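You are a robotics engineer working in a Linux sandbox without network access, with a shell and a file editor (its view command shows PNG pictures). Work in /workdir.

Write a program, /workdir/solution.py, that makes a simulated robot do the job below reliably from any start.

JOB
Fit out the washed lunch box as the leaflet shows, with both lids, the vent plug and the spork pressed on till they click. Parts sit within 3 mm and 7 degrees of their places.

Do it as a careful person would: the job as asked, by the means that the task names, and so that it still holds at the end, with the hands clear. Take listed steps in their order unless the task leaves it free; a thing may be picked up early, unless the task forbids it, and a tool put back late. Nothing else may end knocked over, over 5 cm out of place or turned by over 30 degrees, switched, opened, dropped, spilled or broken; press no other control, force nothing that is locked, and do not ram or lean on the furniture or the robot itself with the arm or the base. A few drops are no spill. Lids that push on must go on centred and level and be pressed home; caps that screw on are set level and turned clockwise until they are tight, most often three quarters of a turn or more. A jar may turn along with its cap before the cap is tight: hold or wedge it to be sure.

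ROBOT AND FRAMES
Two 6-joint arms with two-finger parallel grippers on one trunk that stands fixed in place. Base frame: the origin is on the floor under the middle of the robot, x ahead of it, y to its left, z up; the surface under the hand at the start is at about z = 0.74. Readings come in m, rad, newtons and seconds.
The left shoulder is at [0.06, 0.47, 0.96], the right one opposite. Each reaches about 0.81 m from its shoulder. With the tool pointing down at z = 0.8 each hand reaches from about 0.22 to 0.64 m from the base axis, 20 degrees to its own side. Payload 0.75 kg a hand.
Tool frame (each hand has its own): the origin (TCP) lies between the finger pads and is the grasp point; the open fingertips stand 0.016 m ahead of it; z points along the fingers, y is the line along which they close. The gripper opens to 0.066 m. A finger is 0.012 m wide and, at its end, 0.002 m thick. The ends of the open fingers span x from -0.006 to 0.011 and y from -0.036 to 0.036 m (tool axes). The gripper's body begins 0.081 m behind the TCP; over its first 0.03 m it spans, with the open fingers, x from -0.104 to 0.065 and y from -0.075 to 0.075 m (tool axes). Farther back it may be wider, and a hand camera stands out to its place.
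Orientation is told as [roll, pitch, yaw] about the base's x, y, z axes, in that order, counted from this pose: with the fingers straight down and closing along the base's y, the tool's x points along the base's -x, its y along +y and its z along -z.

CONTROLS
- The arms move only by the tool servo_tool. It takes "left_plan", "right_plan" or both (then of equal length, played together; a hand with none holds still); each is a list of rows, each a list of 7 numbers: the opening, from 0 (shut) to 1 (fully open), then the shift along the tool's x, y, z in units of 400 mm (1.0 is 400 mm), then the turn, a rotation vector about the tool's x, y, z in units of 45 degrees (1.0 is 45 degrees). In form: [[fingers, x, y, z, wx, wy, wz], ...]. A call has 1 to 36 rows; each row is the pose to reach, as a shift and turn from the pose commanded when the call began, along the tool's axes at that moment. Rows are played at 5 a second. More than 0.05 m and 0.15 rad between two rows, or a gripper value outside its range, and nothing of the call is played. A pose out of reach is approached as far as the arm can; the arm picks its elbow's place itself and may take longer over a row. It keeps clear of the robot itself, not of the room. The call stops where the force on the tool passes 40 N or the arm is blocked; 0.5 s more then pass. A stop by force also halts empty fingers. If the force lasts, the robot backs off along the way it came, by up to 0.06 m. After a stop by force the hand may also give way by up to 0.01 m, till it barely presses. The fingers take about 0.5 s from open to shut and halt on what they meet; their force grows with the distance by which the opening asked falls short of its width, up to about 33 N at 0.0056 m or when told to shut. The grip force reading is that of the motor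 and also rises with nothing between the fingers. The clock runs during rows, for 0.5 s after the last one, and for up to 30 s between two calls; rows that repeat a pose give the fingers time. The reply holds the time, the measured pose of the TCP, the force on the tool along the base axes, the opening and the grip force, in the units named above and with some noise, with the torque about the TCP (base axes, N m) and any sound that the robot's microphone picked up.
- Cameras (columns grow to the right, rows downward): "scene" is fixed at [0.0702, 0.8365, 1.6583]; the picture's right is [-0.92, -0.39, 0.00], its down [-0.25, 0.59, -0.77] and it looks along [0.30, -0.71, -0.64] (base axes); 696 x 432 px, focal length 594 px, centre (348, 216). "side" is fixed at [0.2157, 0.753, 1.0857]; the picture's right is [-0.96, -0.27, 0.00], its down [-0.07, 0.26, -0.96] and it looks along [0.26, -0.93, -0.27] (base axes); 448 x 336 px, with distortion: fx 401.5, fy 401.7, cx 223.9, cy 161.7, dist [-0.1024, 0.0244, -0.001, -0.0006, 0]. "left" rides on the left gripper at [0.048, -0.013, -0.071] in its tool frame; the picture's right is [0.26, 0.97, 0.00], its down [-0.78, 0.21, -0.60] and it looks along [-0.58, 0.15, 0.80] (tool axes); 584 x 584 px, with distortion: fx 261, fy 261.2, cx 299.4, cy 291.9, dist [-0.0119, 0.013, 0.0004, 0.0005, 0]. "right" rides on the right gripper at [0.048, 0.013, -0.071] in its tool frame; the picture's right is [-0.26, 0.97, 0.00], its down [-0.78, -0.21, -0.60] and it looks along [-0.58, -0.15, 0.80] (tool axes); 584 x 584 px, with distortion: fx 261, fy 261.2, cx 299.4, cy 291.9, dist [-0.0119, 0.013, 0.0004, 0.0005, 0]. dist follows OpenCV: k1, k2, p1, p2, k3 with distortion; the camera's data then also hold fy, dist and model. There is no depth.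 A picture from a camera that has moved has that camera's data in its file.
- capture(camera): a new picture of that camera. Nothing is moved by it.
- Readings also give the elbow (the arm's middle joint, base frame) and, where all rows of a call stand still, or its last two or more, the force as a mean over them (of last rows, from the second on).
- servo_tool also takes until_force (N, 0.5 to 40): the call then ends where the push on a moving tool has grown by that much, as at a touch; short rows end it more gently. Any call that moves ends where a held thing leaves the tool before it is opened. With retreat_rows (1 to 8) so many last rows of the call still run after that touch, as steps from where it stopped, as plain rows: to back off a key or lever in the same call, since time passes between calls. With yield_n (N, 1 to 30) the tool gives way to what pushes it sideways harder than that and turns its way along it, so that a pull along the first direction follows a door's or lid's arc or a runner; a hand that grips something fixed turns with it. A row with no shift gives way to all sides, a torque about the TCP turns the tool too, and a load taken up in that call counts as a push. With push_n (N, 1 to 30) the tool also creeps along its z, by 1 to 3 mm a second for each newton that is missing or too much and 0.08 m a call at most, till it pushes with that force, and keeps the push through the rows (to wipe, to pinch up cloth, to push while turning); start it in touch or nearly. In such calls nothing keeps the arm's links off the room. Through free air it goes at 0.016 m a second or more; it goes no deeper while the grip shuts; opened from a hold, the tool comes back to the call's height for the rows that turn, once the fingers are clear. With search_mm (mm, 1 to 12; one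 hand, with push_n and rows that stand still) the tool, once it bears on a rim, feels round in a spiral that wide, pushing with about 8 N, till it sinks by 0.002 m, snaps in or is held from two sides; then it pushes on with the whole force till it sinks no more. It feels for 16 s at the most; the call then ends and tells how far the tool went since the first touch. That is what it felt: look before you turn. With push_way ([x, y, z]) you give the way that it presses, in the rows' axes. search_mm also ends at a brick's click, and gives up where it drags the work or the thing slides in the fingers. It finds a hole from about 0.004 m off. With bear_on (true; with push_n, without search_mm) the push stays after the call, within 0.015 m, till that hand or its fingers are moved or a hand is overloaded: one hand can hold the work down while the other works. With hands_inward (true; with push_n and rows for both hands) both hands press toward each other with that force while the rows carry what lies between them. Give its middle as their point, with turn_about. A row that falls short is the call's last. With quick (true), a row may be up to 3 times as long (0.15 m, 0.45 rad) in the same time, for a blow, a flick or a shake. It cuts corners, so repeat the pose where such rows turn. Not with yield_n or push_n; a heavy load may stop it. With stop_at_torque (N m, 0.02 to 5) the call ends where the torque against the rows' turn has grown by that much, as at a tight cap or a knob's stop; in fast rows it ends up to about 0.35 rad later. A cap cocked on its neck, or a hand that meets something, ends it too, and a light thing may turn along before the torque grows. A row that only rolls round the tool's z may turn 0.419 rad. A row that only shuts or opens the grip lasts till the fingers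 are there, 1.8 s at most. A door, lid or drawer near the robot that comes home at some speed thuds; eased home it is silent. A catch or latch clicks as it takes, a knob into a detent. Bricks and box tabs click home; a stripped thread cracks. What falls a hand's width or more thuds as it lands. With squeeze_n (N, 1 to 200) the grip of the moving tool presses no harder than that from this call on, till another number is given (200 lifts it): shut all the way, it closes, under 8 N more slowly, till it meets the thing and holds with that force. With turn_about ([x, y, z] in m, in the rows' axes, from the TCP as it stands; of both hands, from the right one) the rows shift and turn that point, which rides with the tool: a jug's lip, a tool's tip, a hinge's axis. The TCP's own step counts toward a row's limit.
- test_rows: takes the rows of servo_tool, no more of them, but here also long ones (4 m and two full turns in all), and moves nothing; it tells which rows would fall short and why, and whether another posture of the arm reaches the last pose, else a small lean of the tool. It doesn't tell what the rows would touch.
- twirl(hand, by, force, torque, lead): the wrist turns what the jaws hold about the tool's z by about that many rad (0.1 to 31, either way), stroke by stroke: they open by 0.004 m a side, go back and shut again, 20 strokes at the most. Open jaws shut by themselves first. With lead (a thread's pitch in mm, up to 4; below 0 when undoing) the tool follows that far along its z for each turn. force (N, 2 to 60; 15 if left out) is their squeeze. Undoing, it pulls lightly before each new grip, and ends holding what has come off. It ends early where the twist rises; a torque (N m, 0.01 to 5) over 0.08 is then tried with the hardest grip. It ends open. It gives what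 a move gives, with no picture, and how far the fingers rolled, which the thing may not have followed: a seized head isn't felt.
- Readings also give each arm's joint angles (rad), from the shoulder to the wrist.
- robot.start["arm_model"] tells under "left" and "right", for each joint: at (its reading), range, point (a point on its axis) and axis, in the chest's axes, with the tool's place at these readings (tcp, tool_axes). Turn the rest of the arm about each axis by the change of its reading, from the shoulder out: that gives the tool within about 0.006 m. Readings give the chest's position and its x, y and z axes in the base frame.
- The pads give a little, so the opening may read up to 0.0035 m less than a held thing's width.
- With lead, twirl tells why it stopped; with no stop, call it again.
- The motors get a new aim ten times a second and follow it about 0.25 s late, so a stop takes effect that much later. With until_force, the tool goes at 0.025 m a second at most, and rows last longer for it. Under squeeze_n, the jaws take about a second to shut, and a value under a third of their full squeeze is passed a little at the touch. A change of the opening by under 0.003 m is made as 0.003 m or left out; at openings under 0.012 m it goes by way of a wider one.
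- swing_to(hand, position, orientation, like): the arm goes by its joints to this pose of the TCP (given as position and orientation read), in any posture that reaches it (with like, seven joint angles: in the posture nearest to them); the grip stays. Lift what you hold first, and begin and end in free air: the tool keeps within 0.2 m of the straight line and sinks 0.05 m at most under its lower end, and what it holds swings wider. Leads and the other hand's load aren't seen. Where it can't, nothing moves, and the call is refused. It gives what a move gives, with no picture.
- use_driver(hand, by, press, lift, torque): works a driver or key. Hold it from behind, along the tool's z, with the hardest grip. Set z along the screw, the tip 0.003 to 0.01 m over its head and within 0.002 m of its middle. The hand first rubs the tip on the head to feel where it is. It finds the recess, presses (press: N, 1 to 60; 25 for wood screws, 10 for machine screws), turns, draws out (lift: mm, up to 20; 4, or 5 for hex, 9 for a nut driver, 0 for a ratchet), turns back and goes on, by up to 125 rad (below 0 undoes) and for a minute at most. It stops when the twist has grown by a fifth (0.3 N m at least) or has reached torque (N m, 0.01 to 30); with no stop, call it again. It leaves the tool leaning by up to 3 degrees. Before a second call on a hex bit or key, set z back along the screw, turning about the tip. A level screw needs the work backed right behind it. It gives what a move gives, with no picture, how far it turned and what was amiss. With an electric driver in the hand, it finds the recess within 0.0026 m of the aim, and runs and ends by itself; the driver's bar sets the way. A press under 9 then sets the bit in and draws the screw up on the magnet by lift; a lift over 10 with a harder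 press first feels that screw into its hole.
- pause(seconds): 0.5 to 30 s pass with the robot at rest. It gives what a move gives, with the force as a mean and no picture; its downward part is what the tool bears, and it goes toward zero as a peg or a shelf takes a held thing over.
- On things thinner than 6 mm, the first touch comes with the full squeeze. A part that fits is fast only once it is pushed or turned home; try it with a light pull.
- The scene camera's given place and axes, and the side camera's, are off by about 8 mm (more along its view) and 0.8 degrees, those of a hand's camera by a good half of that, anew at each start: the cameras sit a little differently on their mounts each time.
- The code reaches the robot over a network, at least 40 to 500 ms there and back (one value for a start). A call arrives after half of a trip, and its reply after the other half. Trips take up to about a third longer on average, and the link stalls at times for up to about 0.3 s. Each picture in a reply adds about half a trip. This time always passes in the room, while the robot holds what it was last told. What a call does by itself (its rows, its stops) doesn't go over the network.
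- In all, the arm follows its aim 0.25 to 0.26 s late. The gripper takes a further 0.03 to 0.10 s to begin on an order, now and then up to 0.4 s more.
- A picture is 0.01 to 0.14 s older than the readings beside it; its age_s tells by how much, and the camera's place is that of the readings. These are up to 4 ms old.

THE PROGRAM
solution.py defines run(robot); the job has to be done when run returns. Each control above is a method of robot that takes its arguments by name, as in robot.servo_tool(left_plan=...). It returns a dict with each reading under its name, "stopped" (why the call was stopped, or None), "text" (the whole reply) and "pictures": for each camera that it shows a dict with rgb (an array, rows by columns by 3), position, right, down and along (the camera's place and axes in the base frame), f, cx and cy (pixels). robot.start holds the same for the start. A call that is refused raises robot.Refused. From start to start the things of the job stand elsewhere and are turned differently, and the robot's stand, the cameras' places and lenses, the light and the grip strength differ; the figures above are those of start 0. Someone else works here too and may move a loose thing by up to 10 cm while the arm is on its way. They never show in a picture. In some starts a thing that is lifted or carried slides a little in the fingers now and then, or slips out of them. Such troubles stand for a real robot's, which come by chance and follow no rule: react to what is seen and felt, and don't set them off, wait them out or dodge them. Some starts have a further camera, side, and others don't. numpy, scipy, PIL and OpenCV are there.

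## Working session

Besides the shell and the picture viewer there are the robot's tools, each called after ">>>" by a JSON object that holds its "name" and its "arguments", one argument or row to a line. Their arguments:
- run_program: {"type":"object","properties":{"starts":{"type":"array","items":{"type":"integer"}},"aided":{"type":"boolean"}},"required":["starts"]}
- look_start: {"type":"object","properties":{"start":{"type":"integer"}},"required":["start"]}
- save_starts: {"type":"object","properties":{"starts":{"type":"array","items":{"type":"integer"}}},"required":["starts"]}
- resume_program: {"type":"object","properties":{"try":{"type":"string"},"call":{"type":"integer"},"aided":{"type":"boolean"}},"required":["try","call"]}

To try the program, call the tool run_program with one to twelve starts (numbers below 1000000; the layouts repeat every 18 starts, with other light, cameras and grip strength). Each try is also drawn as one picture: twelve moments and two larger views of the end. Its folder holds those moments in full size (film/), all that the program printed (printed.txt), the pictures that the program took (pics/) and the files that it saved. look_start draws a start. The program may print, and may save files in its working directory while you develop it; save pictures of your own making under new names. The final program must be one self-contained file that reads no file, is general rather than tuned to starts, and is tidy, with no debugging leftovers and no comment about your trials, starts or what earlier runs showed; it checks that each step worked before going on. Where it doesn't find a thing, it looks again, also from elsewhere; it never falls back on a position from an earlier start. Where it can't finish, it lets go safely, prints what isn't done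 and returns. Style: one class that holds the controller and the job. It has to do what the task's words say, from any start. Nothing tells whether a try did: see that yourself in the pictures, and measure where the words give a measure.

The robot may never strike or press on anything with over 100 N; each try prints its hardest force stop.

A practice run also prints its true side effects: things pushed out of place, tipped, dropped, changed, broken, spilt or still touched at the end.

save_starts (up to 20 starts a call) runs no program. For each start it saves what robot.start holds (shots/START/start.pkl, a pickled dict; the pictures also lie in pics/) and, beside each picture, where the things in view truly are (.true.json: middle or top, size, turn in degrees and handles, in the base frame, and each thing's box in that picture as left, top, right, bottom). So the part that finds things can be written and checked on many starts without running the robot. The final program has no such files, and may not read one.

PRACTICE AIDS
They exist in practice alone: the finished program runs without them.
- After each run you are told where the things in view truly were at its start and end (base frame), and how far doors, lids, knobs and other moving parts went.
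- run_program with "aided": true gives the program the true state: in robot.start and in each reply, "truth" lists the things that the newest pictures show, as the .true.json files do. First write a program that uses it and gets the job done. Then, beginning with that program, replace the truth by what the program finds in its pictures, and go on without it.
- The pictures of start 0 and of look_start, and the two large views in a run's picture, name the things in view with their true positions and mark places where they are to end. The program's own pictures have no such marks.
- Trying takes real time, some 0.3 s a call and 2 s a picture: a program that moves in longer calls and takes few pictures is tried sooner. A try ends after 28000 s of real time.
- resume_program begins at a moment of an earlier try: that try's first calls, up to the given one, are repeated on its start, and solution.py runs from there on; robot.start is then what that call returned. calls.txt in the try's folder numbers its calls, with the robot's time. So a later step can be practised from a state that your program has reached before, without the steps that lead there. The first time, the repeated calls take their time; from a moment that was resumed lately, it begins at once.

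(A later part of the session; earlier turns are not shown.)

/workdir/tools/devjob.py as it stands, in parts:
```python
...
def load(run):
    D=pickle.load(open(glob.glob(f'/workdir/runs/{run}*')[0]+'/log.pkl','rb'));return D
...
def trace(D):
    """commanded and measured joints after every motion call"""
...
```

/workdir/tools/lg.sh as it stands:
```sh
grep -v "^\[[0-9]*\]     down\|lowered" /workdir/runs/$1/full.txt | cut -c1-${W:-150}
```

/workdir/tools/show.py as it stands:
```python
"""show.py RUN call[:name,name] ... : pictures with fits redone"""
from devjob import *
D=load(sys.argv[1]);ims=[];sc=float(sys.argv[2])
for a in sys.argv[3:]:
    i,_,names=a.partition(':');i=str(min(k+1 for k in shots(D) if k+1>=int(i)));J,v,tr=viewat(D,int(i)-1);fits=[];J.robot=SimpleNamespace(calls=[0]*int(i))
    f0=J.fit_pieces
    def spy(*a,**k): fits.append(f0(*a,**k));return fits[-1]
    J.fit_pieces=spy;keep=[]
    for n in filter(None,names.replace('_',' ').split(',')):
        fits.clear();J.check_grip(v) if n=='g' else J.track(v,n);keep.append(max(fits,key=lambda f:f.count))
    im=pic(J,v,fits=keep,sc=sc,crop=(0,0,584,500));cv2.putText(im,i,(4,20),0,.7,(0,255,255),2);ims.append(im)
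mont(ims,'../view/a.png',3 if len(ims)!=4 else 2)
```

```bash
cd /workdir; sh tools/lg.sh 020_start8 | sed -n '51,85p'; echo; sh tools/lg.sh 020_start1 | sed -n '25,100p' | cut -c1-120
```

```text
[243] track pot lid 96 0.95 [ 0.7  0.1  0.2 -0.  -0.1 -2.9] [0.1 0.  0.1 0.3 0.3 1.5]
[253] closed 44.6 [-1.6 -0.  -1.1] -0.02 32.9
[255] grip pot lid 100 0.96 [-0.3 -0.7  0.1  0.  -0.5  0.1]
[257] grip pot lid 97 0.93 [-0.  -0.  -0.  -0.1  0.1  0. ]
[257] track box 119 0.57 [ 0.2  4.1  0.   0.   0.2 -1.1] [0.1 0.1 0.2 0.2 0.3 0.1]
[266] grip pot lid 56 0.55 [-0.2 -0.   0.2  0.  -0.  -0. ] SLID 77 0.69 [-0.9 -0.3 -0.  -0.7  6.4  0. ]
[266] track box 158 0.96 [-0.7 -3.6  0.4  0.  -0.3  0.4] [0.1 0.1 0.2 0.1 0.1 0.1]
[266] line up 16.0 [-1.1 -3.3  1.8  5.7 -0.7  0.5]
[272] grip pot lid 43 0.43 [-0.8 -0.3  0.1 -0.2  0.2  0. ] SLID 81 0.71 [-1.5 -0.4  0.6 -0.9  4.3  0.2]
[272] track box 144 0.92 [ 0.1  0.3  0.1  0.1 -0.   0. ] [0.1 0.1 0.2 0.1 0.1 0.1]
[272] line up 16.0 [-0.3 -0.4  0.5  4.6 -1.2  0.1]
[281] grip pot lid 48 0.6 [-0.7  0.   0.1  0.1  0.  -0.1] SLID 58 0.67 [-0.5  0.2  0.8  0.4 -1.7 -0.2]
[281] track box 149 0.96 [ 0.3 -0.2 -0.4  0.3 -0.   0.3] [0.1 0.1 0.2 0.1 0.1 0.1]
[281] line up 16.0 [ 1.2 -1.5  1.8 -1.  -0.2  0.5]
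[292] grip pot lid 41 0.72 [ 0.  -0.  -0.2  0.2 -0.3 -0. ] SLID 59 0.87 [ 1.3 -0.2  1.1 -0.  -8.8  0. ]
[292] sunk 5.37 [ 2.1 -1.1  1.7 -0.3 -9.9  0.1]
[292] BLOCKED
[299] grip pot lid 60 0.6 [-0.4  0.   0.3  0.   0.3 -0. ] SLID 76 0.78 [ 1.6  0.5 -1.5  0.6 -0.9 -0. ]
[299] track box 160 0.94 [-0.6 -1.1  0.2 -0.5  0.1 -0.8] [0.1 0.1 0.2 0.1 0.1 0.1]
[299] line up 16.0 [-0.9  0.6 -0.9 -1.3  0.8 -0.9]
[310] grip pot lid 47 0.47 [-0.4  0.1  0.3  0.3  0.2 -0. ] SLID 71 0.63 [-2.2 -0.7 -0.6 -0.8 13.1  0.1]
[310] sunk 12.28 [ 2.7 -1.5  8.1 -0.1 11.5 -0.3]
[310] BLOCKED
[318] grip pot lid 60 0.61 [-0.4 -0.1 -0.2  0.1 -0.1 -0. ]
[318] track box 150 0.96 [ 0.1 -0.3 -0.1  0.4 -0.1  0.1] [0.1 0.2 0.2 0.1 0.1 0.1]
[318] line up 16.0 [ 0.  -0.9 -0.8  0.2  0.1  0.1]
[329] grip pot lid 33 0.52 [ 0.3  0.  -0.6 -0.  -0.4  0. ] SLID 54 0.86 [ 0.4  0.   0.8 -0.4 -6.3  0.3]
[329] sunk 5.91 [ 1.7 -2.2  3.4  0.2 -6.6 -0.3]
[329] BLOCKED
[336] grip pot lid 46 0.53 [ 0.1 -0.1 -0.1 -0.1  0.1  0. ] SLID 72 0.75 [-0.5 -0.3 -2.3  1.   7.8 -0.3]
[336] track box 153 0.97 [-0.2 -0.4  0.2 -0.1  0.1 -0.3] [0.1 0.1 0.2 0.1 0.1 0.1]
[336] line up 16.0 [-0.7  0.4 -2.4  7.4  1.3 -0.5]
[342] grip pot lid 49 0.63 [-0.1  0.1  0.2  0.  -0.1 -0. ]
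[342] track box 149 0.96 [ 0.5 -0.2  0.   0.1 -0.1 -0. ] [0.1 0.2 0.1 0.1 0.1 0.1]
[342] line up 16.0 [ 0.8 -0.9 -1.3 -0.   0.  -0.2]

[164] grip box 55 0.95 [ 0.7 -0.3 -0.5 -0.2  0.3  0.1]
[167] grip box 54 0.95 [ 0.   0.2  0.1  0.1 -0.1 -0.1]
[179] track box 80 0.98 [ 1.5 -1.  -0.4 -0.  -0.1 -0. ] [0.2 0.3 0.7 0.3 0.3 0.1]
MARK arrange 180
[182] track pot 159 0.85 [ 1.4  0.8  2.5 -0.1  0.  -0.2] [0.2 0.2 0.2 0.3 0.3 1.8]
[182] ===== pot right 1.52 15.0
[186] track pot 166 0.87 [-0.1  0.1  0.   0.  -0.  -0.4] [0.2 0.2 0.1 0.3 0.3 1.7]
[196] closed 36.7 [-2.3 -0.   4.4] -0.07 32.7
[198] grip pot 154 0.79 [-0.6  0.   0.3 -0.6  1.  -0.2]
[200] grip pot 160 0.81 [-0.1 -0.1 -0.   0.  -0.1  0. ]
[200] track box 176 0.99 [ 0.6 -0.6  2.1  0.1 -0.3 -0. ] [0.2 0.2 0.2 0.2 0.2 0. ]
[214] grip pot 168 0.85 [ 0.1  0.1 -0.  -0.1  0.3 -0.1]
[214] track box 151 0.99 [-0.5  0.2  0.3  0.1  0.1  0.1] [0.2 0.1 0.2 0.2 0.2 0.1]
[214] line up 16.0 [-1.4 -1.   4.8  0.8 -0.2  0.2]
[220] grip pot 173 0.89 [ 0.1  0.  -0.1 -0.   0.2 -0. ]
[220] sunk 2.35 [-1.2 -1.3  1.8  0.9 -0.6  0.2]
[223] snaps 0
[224] track box 198 0.88 [-0.   0.2 -0.2 -0.2 -0.  -0.1] [0.1 0.1 0.2 0.1 0.1 0.1]
[224] measure pot 139 0.8 [ 0.2  0.2  1.4 -0.   0.  -0. ] [0.1 0.1 0.2 0.2 0.2 1.4]
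TRUE pot [ 49.5 -28.1   4. ] -82 tilt 0 [0.744, 0.784]
MARK pot 225
[228] track pot lid 89 0.98 [-0.2 -0.8 -1.2 -0.   0.  -1.4] [0.1 0.1 0.2 0.3 0.3 1.9]
[228] ===== pot lid left 0.84 0.0
[232] track pot lid 73 0.92 [-0.2 -0.4 -0.5  0.  -0.1 -1.1] [0.1 0.1 0.2 0.3 0.3 1.7]
Setback: the fingers do not get down beside the pot lid
[249] track box 239 0.92 [ 0.3  1.7 -1.7 -0.3  0.5 -0.6] [0.1 0.1 0.1 0.2 0.2 0.1]
[249] flip [(241, 0.93), (208, 0.75)]
[251] track pot lid 84 0.98 [ 0.1  0.4  0.4 -0.   0.1 -1.2] [0.1 0.1 0.2 0.3 0.3 1.7]
[251] ===== pot lid left 0.88 0.0
[255] track pot lid 75 0.95 [-0.2 -0.3 -0.1 -0.1 -0.2  2.2] [0.1 0.1 0.2 0.3 0.3 1.6]
Setback: the fingers do not get down beside the pot lid
[273] track box 230 0.87 [-0.4  0.1 -0.2  0.1 -0.  -0. ] [0.1 0.1 0.1 0.2 0.2 0.1]
[273] flip [(238, 0.9), (213, 0.75)]
[275] track pot lid 82 0.98 [ 0.2  0.2 -0.   0.1  0.2 -0.2] [0.1 0.1 0.2 0.3 0.3 1.8]
[275] ===== pot lid left 0.93 0.0
[279] track pot lid 78 0.94 [-0.3 -0.3 -0.2  0.1 -0.1 -1.3] [0.1 0.1 0.2 0.3 0.3 1.7]
[287] closed 44.3 [-1.4 -0.  -1.1] -0.68 33.1
[289] grip pot lid 104 0.98 [-0.2  0.6 -0.1  0.2 -0.8 -0.2]
[291] grip pot lid 101 0.97 [-0.   0.   0.1  0.  -0.  -0.1]
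[291] track box 222 0.99 [ 0.5  0.6  0.2  0.2 -0.1 -0.1] [0.1 0.1 0.2 0.2 0.2 0.1]
[305] grip pot lid 100 0.95 [-0.   0.  -0.1  0.   0.  -0.1]
[305] track box 80 0.98 [ 0.4 -0.5 -0.8 -0.3  0.2 -0.2] [0.1 0.2 0.2 0.2 0.2 0.2]
[305] line up 16.0 [ -1.9   2.9 -10.9   1.6   1.7   0.2]
[310] grip pot lid 97 0.92 [ 0. -0. -0.  0. -0. -0.]
[310] track box 81 0.95 [-0.4  0.1  0.2  0.2 -0.2  0.1] [0.1 0.2 0.2 0.2 0.3 0.2]
[310] line up 16.0 [ -2.4   3.  -13.2   2.2   2.2   0. ]
[320] grip pot lid 95 0.9 [ 0.  -0.  -0.1  0.1  0.  -0. ]
[320] track box 91 0.98 [ 0.3 -0.   0.  -0.   0.2  0. ] [0.1 0.1 0.2 0.2 0.2 0.2]
[320] line up 16.0 [ -1.3   3.  -10.3   1.    0.9   0.1]
[323] grip pot lid 98 0.94 [-0.   0.   0.1  0.1 -0.  -0. ]
[323] track box 92 0.98 [ 0.  -0.1 -0.2 -0.  -0.2 -0. ] [0.1 0.1 0.2 0.2 0.3 0.1]
[323] line up 16.0 [ -1.9   3.1 -14.    1.4   1.1  -0.2]
Setback: the pot lid does not line up with its place
[328] track box 249 0.9 [ 0.  -1.1  2.2 -0.1 -0.1  0.5] [0.1 0.2 0.1 0.2 0.2 0.1]
[328] flip [(249, 0.9), (233, 0.77)]
[328] ===== pot lid left 0.17 0.0
[329] STOPPED stopped in row 17 (left hand): the arm was blocked (hand on the other arm); the commanded pose is now the 
[330] grip pot lid 97 0.94 [-0.1 -0.   0.1  0.1 -0.1  0. ]
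[330] track box 5 0.71 [ 1.   4.2 -1.5  0.3  0.  -1.4] [4.  6.4 0.7 0.3 0.3 4.3]
Setback: the box is not where it was
[334] track box 233 0.88 [-0.2  0.2 -0.1  0.1 -0.   0. ] [0.1 0.1 0.1 0.2 0.2 0.1]
[334] flip [(232, 0.88), (217, 0.8)]
[334] ===== pot lid left 0.17 0.0
[336] grip pot lid 102 0.98 [-0.  -0.   0.   0.1 -0.2  0. ]
[336] track box 181 0.85 [ 0.2  2.2 -1.4 -0.   0.2 -0.5] [0.1 0.1 0.5 0.2 0.2 0.1]
[345] STOPPED stopped in row 2 (left hand): the arm was blocked (hand on the other arm); the commanded pose is now the m
[351] STOPPED stopped in row 1 (left hand): the arm was blocked (hand on the other arm); the commanded pose is now the m
[352] grip pot lid 102 0.97 [ 0.1  0.  -0.1 -0.  -0.1 -0. ]
[352] track box 79 0.93 [-2.1 -0.7 -0.5 -0.4 -0.3 -0. ] [0.1 0.2 0.4 0.2 0.2 0.1]
[352] line up 16.0 [ 42.2 -61.5 -84.8   5.7  -4.8  -4.3]
[358] STOPPED stopped in row 2 (left hand): the arm was blocked (hand on the other arm); the commanded pose is now the m
[359] grip pot lid 103 0.98 [-0.  -0.   0.  -0.1 -0.1 -0. ]
[359] track box 99 0.97 [ 0.7  0.1 -0.1  0.1 -0.1  0. ] [0.1 0.2 0.3 0.2 0.2 0.1]
[359] line up 16.0 [ 43.6 -58.8 -88.7   5.   -4.3  -6.6]
[364] STOPPED stopped in row 2 (left hand): the arm was blocked (hand on the other arm); the commanded pose is now the m
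[365] grip pot lid 100 0.96 [-0.  -0.   0.1 -0.  -0.1 -0. ]
```

```bash
cd /workdir; sed -n '/^\[291\] track/,/^\[311\]/p' runs/020_start1/full.txt | cut -c1-120;  sed -n '/^\[232\] track/,/^\[249\]/p' runs/020_start1/full.txt | cut -c1-120; cd tools; python - <<'E'
from devjob import *
np.set_printoptions(precision=3)
D=load('020_start1')
for t in trace(D):
    if 290<t.i<310: print(t.i+1,t.cmd,t.q-t.cmd,[l for l in t.rec['text'].split('\n') if not l.startswith(('left','right','time','chest'))])
E
python show.py 020_start8 0.85 257:g,box 266:g,box 272:g 292:g 310:g 329:g
```

```text
[291] track box 222 0.99 [ 0.5  0.6  0.2  0.2 -0.1 -0.1] [0.1 0.1 0.2 0.2 0.2 0.1]
[292]     down [ -1.7   1.3 -54.7   1.    1.5  -0.4] [0.6, -1.3, 1.9]
[293]     down [ -1.7   0.7 -60.    1.    1.5  -0.3] [0.4, 0.2, 0.5]
[294]     down [ -1.4   0.7 -45.4   1.    1.5  -0.3] [1.5, -0.4, 0.4]
[295]     down [ -0.7   0.1 -29.5   0.9   1.5  -0.2] [0.1, -1.2, 1.6]
[296]     down [ -1.3   1.2 -14.9   1.2   1.5   0.2] [0.5, -0.4, 0.5]
[297]     down [-0.6  0.8 -6.5  1.2  1.5  0.4] [0.2, -0.7, 0.6]
[298]     down [-1.1  1.6 -3.6  1.3  1.6  0.1] [1.2, -0.7, 0.9]
[301]     down [-0.5  1.4 -7.5  1.5  1.5 -0.2] [1.0, -1.0, 0.4]
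[302]     down [-1.5  2.7 -7.6  1.8  1.8 -0.2] [0.5, -0.4, 1.0]
[304]     down [ -2.4   2.4 -10.    1.9   2.    0.3] [1.1, -2.6, -0.9]
[305] grip pot lid 100 0.95 [-0.   0.  -0.1  0.   0.  -0.1]
[305] track box 80 0.98 [ 0.4 -0.5 -0.8 -0.3  0.2 -0.2] [0.1 0.2 0.2 0.2 0.2 0.2]
[305] line up 16.0 [ -1.9   2.9 -10.9   1.6   1.7   0.2]
[307]     down [ -2.2   3.  -12.2   1.8   1.8  -0.1] [1.3, -1.2, 0.0]
[309]     down [ -2.3   3.4 -13.4   1.9   2.   -0.1] [1.0, -1.6, 0.9]
[310] grip pot lid 97 0.92 [ 0. -0. -0.  0. -0. -0.]
[310] track box 81 0.95 [-0.4  0.1  0.2  0.2 -0.2  0.1] [0.1 0.2 0.2 0.2 0.3 0.2]
[310] line up 16.0 [ -2.4   3.  -13.2   2.2   2.2   0. ]
[312]     down [-1.2  0.3 -6.5  0.3  0.5 -0.1] [-0.3, -0.1, 1.6]
[313]     down [-1.4  1.  -3.7  0.5  0.6 -0.1] [0.7, -0.6, 1.0]
[316]     down [-1.5  1.7 -8.5  0.6  0.8 -0.3] [0.8, -0.8, -0.1]
[317]     down [-1.2  2.4 -8.6  0.8  0.7  0.1] [1.0, -0.3, -0.1]
[319]     down [ -1.3   2.5 -10.    1.1   0.9   0.1] [0.0, -0.7, 0.2]
[320] grip pot lid 95 0.9 [ 0.  -0.  -0.1  0.1  0.  -0. ]
[320] track box 91 0.98 [ 0.3 -0.   0.  -0.   0.2  0. ] [0.1 0.1 0.2 0.2 0.2 0.2]
[320] line up 16.0 [ -1.3   3.  -10.3   1.    0.9   0.1]
[322]     down [ -2.1   3.2 -14.    1.1   1.1  -0.2] [-0.6, -0.9, 0.9]
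[323] grip pot lid 98 0.94 [-0.   0.   0.1  0.1 -0.  -0. ]
[323] track box 92 0.98 [ 0.  -0.1 -0.2 -0.  -0.2 -0. ] [0.1 0.1 0.2 0.2 0.3 0.1]
[323] line up 16.0 [ -1.9   3.1 -14.    1.4   1.1  -0.2]
Setback: the pot lid does not line up with its place
[328] track box 249 0.9 [ 0.  -1.1  2.2 -0.1 -0.1  0.5] [0.1 0.2 0.1 0.2 0.2 0.1]
[328] flip [(249, 0.9), (233, 0.77)]
[328] ===== pot lid left 0.17 0.0
[329] STOPPED stopped in row 17 (left hand): the arm was blocked (hand on the other arm); the commanded pose is now the 
[330] grip pot lid 97 0.94 [-0.1 -0.   0.1  0.1 -0.1  0. ]
[330] track box 5 0.71 [ 1.   4.2 -1.5  0.3  0.  -1.4] [4.  6.4 0.7 0.3 0.3 4.3]
Setback: the box is not where it was
[334] track box 233 0.88 [-0.2  0.2 -0.1  0.1 -0.   0. ] [0.1 0.1 0.1 0.2 0.2 0.1]
[334] flip [(232, 0.88), (217, 0.8)]
[334] ===== pot lid left 0.17 0.0
[336] grip pot lid 102 0.98 [-0.  -0.   0.   0.1 -0.2  0. ]
[336] track box 181 0.85 [ 0.2  2.2 -1.4 -0.   0.2 -0.5] [0.1 0.1 0.5 0.2 0.2 0.1]
[345] STOPPED stopped in row 2 (left hand): the arm was blocked (hand on the other arm); the commanded pose is now the m
[345]   lowered 8 [0. 0. 0. 0. 0. 0.]
[351] STOPPED stopped in row 1 (left hand): the arm was blocked (hand on the other arm); the commanded pose is now the m
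[351]   lowered 5 [0. 0. 0. 0. 0. 0.]
[352] grip pot lid 102 0.97 [ 0.1  0.  -0.1 -0.  -0.1 -0. ]
[352] track box 79 0.93 [-2.1 -0.7 -0.5 -0.4 -0.3 -0. ] [0.1 0.2 0.4 0.2 0.2 0.1]
[352] line up 16.0 [ 42.2 -61.5 -84.8   5.7  -4.8  -4.3]
[358] STOPPED stopped in row 2 (left hand): the arm was blocked (hand on the other arm); the commanded pose is now the m
[358]   lowered 5 [0. 0. 0. 0. 0. 0.]
[359] grip pot lid 103 0.98 [-0.  -0.   0.  -0.1 -0.1 -0. ]
[359] track box 99 0.97 [ 0.7  0.1 -0.1  0.1 -0.1  0. ] [0.1 0.2 0.3 0.2 0.2 0.1]
[359] line up 16.0 [ 43.6 -58.8 -88.7   5.   -4.3  -6.6]
[364] STOPPED stopped in row 2 (left hand): the arm was blocked (hand on the other arm); the commanded pose is now the m
[364]   lowered 4 [0. 0. 0. 0. 0. 0.]
[365] grip pot lid 100 0.96 [-0.  -0.   0.1 -0.  -0.1 -0. ]
[365] track box 112 0.92 [ 0.6  0.2  0.6  0.1  0.3 -0.1] [0.1 0.2 0.3 0.2 0.1 0.1]
[365] line up 16.0 [ 37.6 -58.1 -91.    2.6  -3.3  -7.4]
[370] STOPPED stopped in row 2 (left hand): the arm was blocked (hand on the other arm); the commanded pose is now the m
[370]   lowered 4 [0. 0. 0. 0. 0. 0.]
[371] grip pot lid 98 0.94 [ 0.   0.  -0.   0.  -0.1 -0. ]
[371] track box 157 0.95 [ 0.2 -0.4 -0.   0.  -0.  -0. ] [0.2 0.2 0.3 0.2 0.2 0.1]
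[371] line up 16.0 [ 16.8 -43.4 -92.8   2.9  -1.7  -8.8]
Setback: the pot lid does not line up with its place
Given up, too many setbacks. Not done: pot lid, long divider, short divider, ice pack, lid, plug, spork
[232] track pot lid 73 0.92 [-0.2 -0.4 -0.5  0.  -0.1 -1.1] [0.1 0.1 0.2 0.3 0.3 1.7]
[234]     down [ -4.3   1.9 -19.5   0.6   1.1   0.1] [0.6, -0.3, 1.1]
[235]     down [ -1.3   0.9 -22.1   0.3   0.3   0.2] [0.8, 0.4, 0.8]
[236]     down [ 0.1  0.5 -6.8  0.1 -0.1  0.1] [-0.5, 0.0, 1.0]
[237]     down [-0.6  0.7 -4.2  0.2  0.1  0.1] [0.7, -0.8, 0.6]
[238]     down [-0.9  1.  -1.7  0.3  0.3  0.1] [0.9, -0.7, 0.4]
[240]     down [-2.   1.6 -3.1  0.4  0.6 -0.4] [-1.1, 0.4, -0.4]
[242]     down [-2.6  1.5 -5.7  0.3  0.7  0.1] [1.7, -0.6, 0.0]
[244]     down [-3.4  1.3 -7.1  0.3  0.8  0.2] [-0.6, 0.4, -0.9]
Setback: the fingers do not get down beside the pot lid
[249] track box 239 0.92 [ 0.3  1.7 -1.7 -0.3  0.5 -0.6] [0.1 0.1 0.1 0.2 0.2 0.1]
292 [-0.932  0.577  1.334 -0.037  1.209 -0.908] [-0.003 -0.012 -0.002  0.007  0.003 -0.003] []
293 [-0.932  0.596  1.354 -0.038  1.176 -0.905] [-0.002 -0.015 -0.001  0.008 -0.    -0.005] []
294 [-0.933  0.616  1.372 -0.038  1.14  -0.903] [-0.001 -0.016 -0.     0.009 -0.002 -0.008] []
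295 [-0.934  0.638  1.388 -0.039  1.103 -0.901] [-0.001 -0.016  0.003  0.01  -0.004 -0.01 ] []
296 [-0.934  0.661  1.4   -0.039  1.063 -0.899] [-0.    -0.016  0.001  0.008 -0.002 -0.002] []
297 [-0.934  0.676  1.406 -0.04   1.043 -0.902] [-0.001 -0.019  0.005  0.009 -0.004  0.003] []
298 [-0.934  0.681  1.408 -0.041  1.033 -0.905] [-0.001 -0.019  0.005  0.009 -0.004  0.002] []
299 [-0.934  0.642  1.404 -0.041  1.039 -0.906] [-0.002  0.013  0.008  0.008 -0.009 -0.003] []
300 [-0.933  0.642  1.404 -0.041  1.049 -0.903] [-0.002  0.012  0.008  0.006 -0.007 -0.005] []
301 [-0.932  0.654  1.406 -0.04   1.034 -0.901] [-0.002 -0.     0.008  0.006  0.002 -0.007] []
302 [-0.932  0.659  1.408 -0.04   1.03  -0.899] [-0.003 -0.005  0.005  0.007 -0.001 -0.01 ] []
303 [-0.931  0.634  1.405 -0.039  1.042 -0.896] [-0.002  0.014  0.009  0.006 -0.004 -0.002] []
304 [-0.931  0.649  1.411 -0.04   1.032 -0.899] [-0.003 -0.001  0.003  0.009 -0.002 -0.   ] []
306 [-0.931  0.629  1.406 -0.041  1.046 -0.9  ] [-0.003  0.017  0.009  0.009 -0.    -0.004] []
307 [-0.931  0.65   1.414 -0.041  1.03  -0.899] [-0.003 -0.005  0.002  0.01  -0.001 -0.005] []
308 [-0.931  0.625  1.408 -0.041  1.046 -0.897] [-0.003  0.016  0.009  0.01  -0.    -0.007] []
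309 [-0.931  0.648  1.416 -0.041  1.026 -0.896] [-0.004 -0.007  0.001  0.011 -0.001 -0.009] []
[257] grip pot lid 97 0.93 [-0.  -0.  -0.  -0.1  0.1  0. ]
[257] track box 119 0.57 [ 0.2  4.1  0.   0.   0.2 -1.1] [0.1 0.1 0.2 0.2 0.3 0.1]
[266] grip pot lid 56 0.55 [-0.2 -0.   0.2  0.  -0.  -0. ] SLID 77 0.69 [-0.9 -0.3 -0.  -0.7  6.4  0. ]
[266] track box 158 0.96 [-0.7 -3.6  0.4  0.  -0.3  0.4] [0.1 0.1 0.2 0.1 0.1 0.1]
[272] grip pot lid 43 0.43 [-0.8 -0.3  0.1 -0.2  0.2  0. ] SLID 81 0.71 [-1.5 -0.4  0.6 -0.9  4.3  0.2]
[292] grip pot lid 41 0.72 [ 0.  -0.  -0.2  0.2 -0.3 -0. ] SLID 59 0.87 [ 1.3 -0.2  1.1 -0.  -8.8  0. ]
[310] grip pot lid 47 0.47 [-0.4  0.1  0.3  0.3  0.2 -0. ] SLID 71 0.63 [-2.2 -0.7 -0.6 -0.8 13.1  0.1]
[329] grip pot lid 33 0.52 [ 0.3  0.  -0.6 -0.  -0.4  0. ] SLID 54 0.86 [ 0.4  0.   0.8 -0.4 -6.3  0.3]
```

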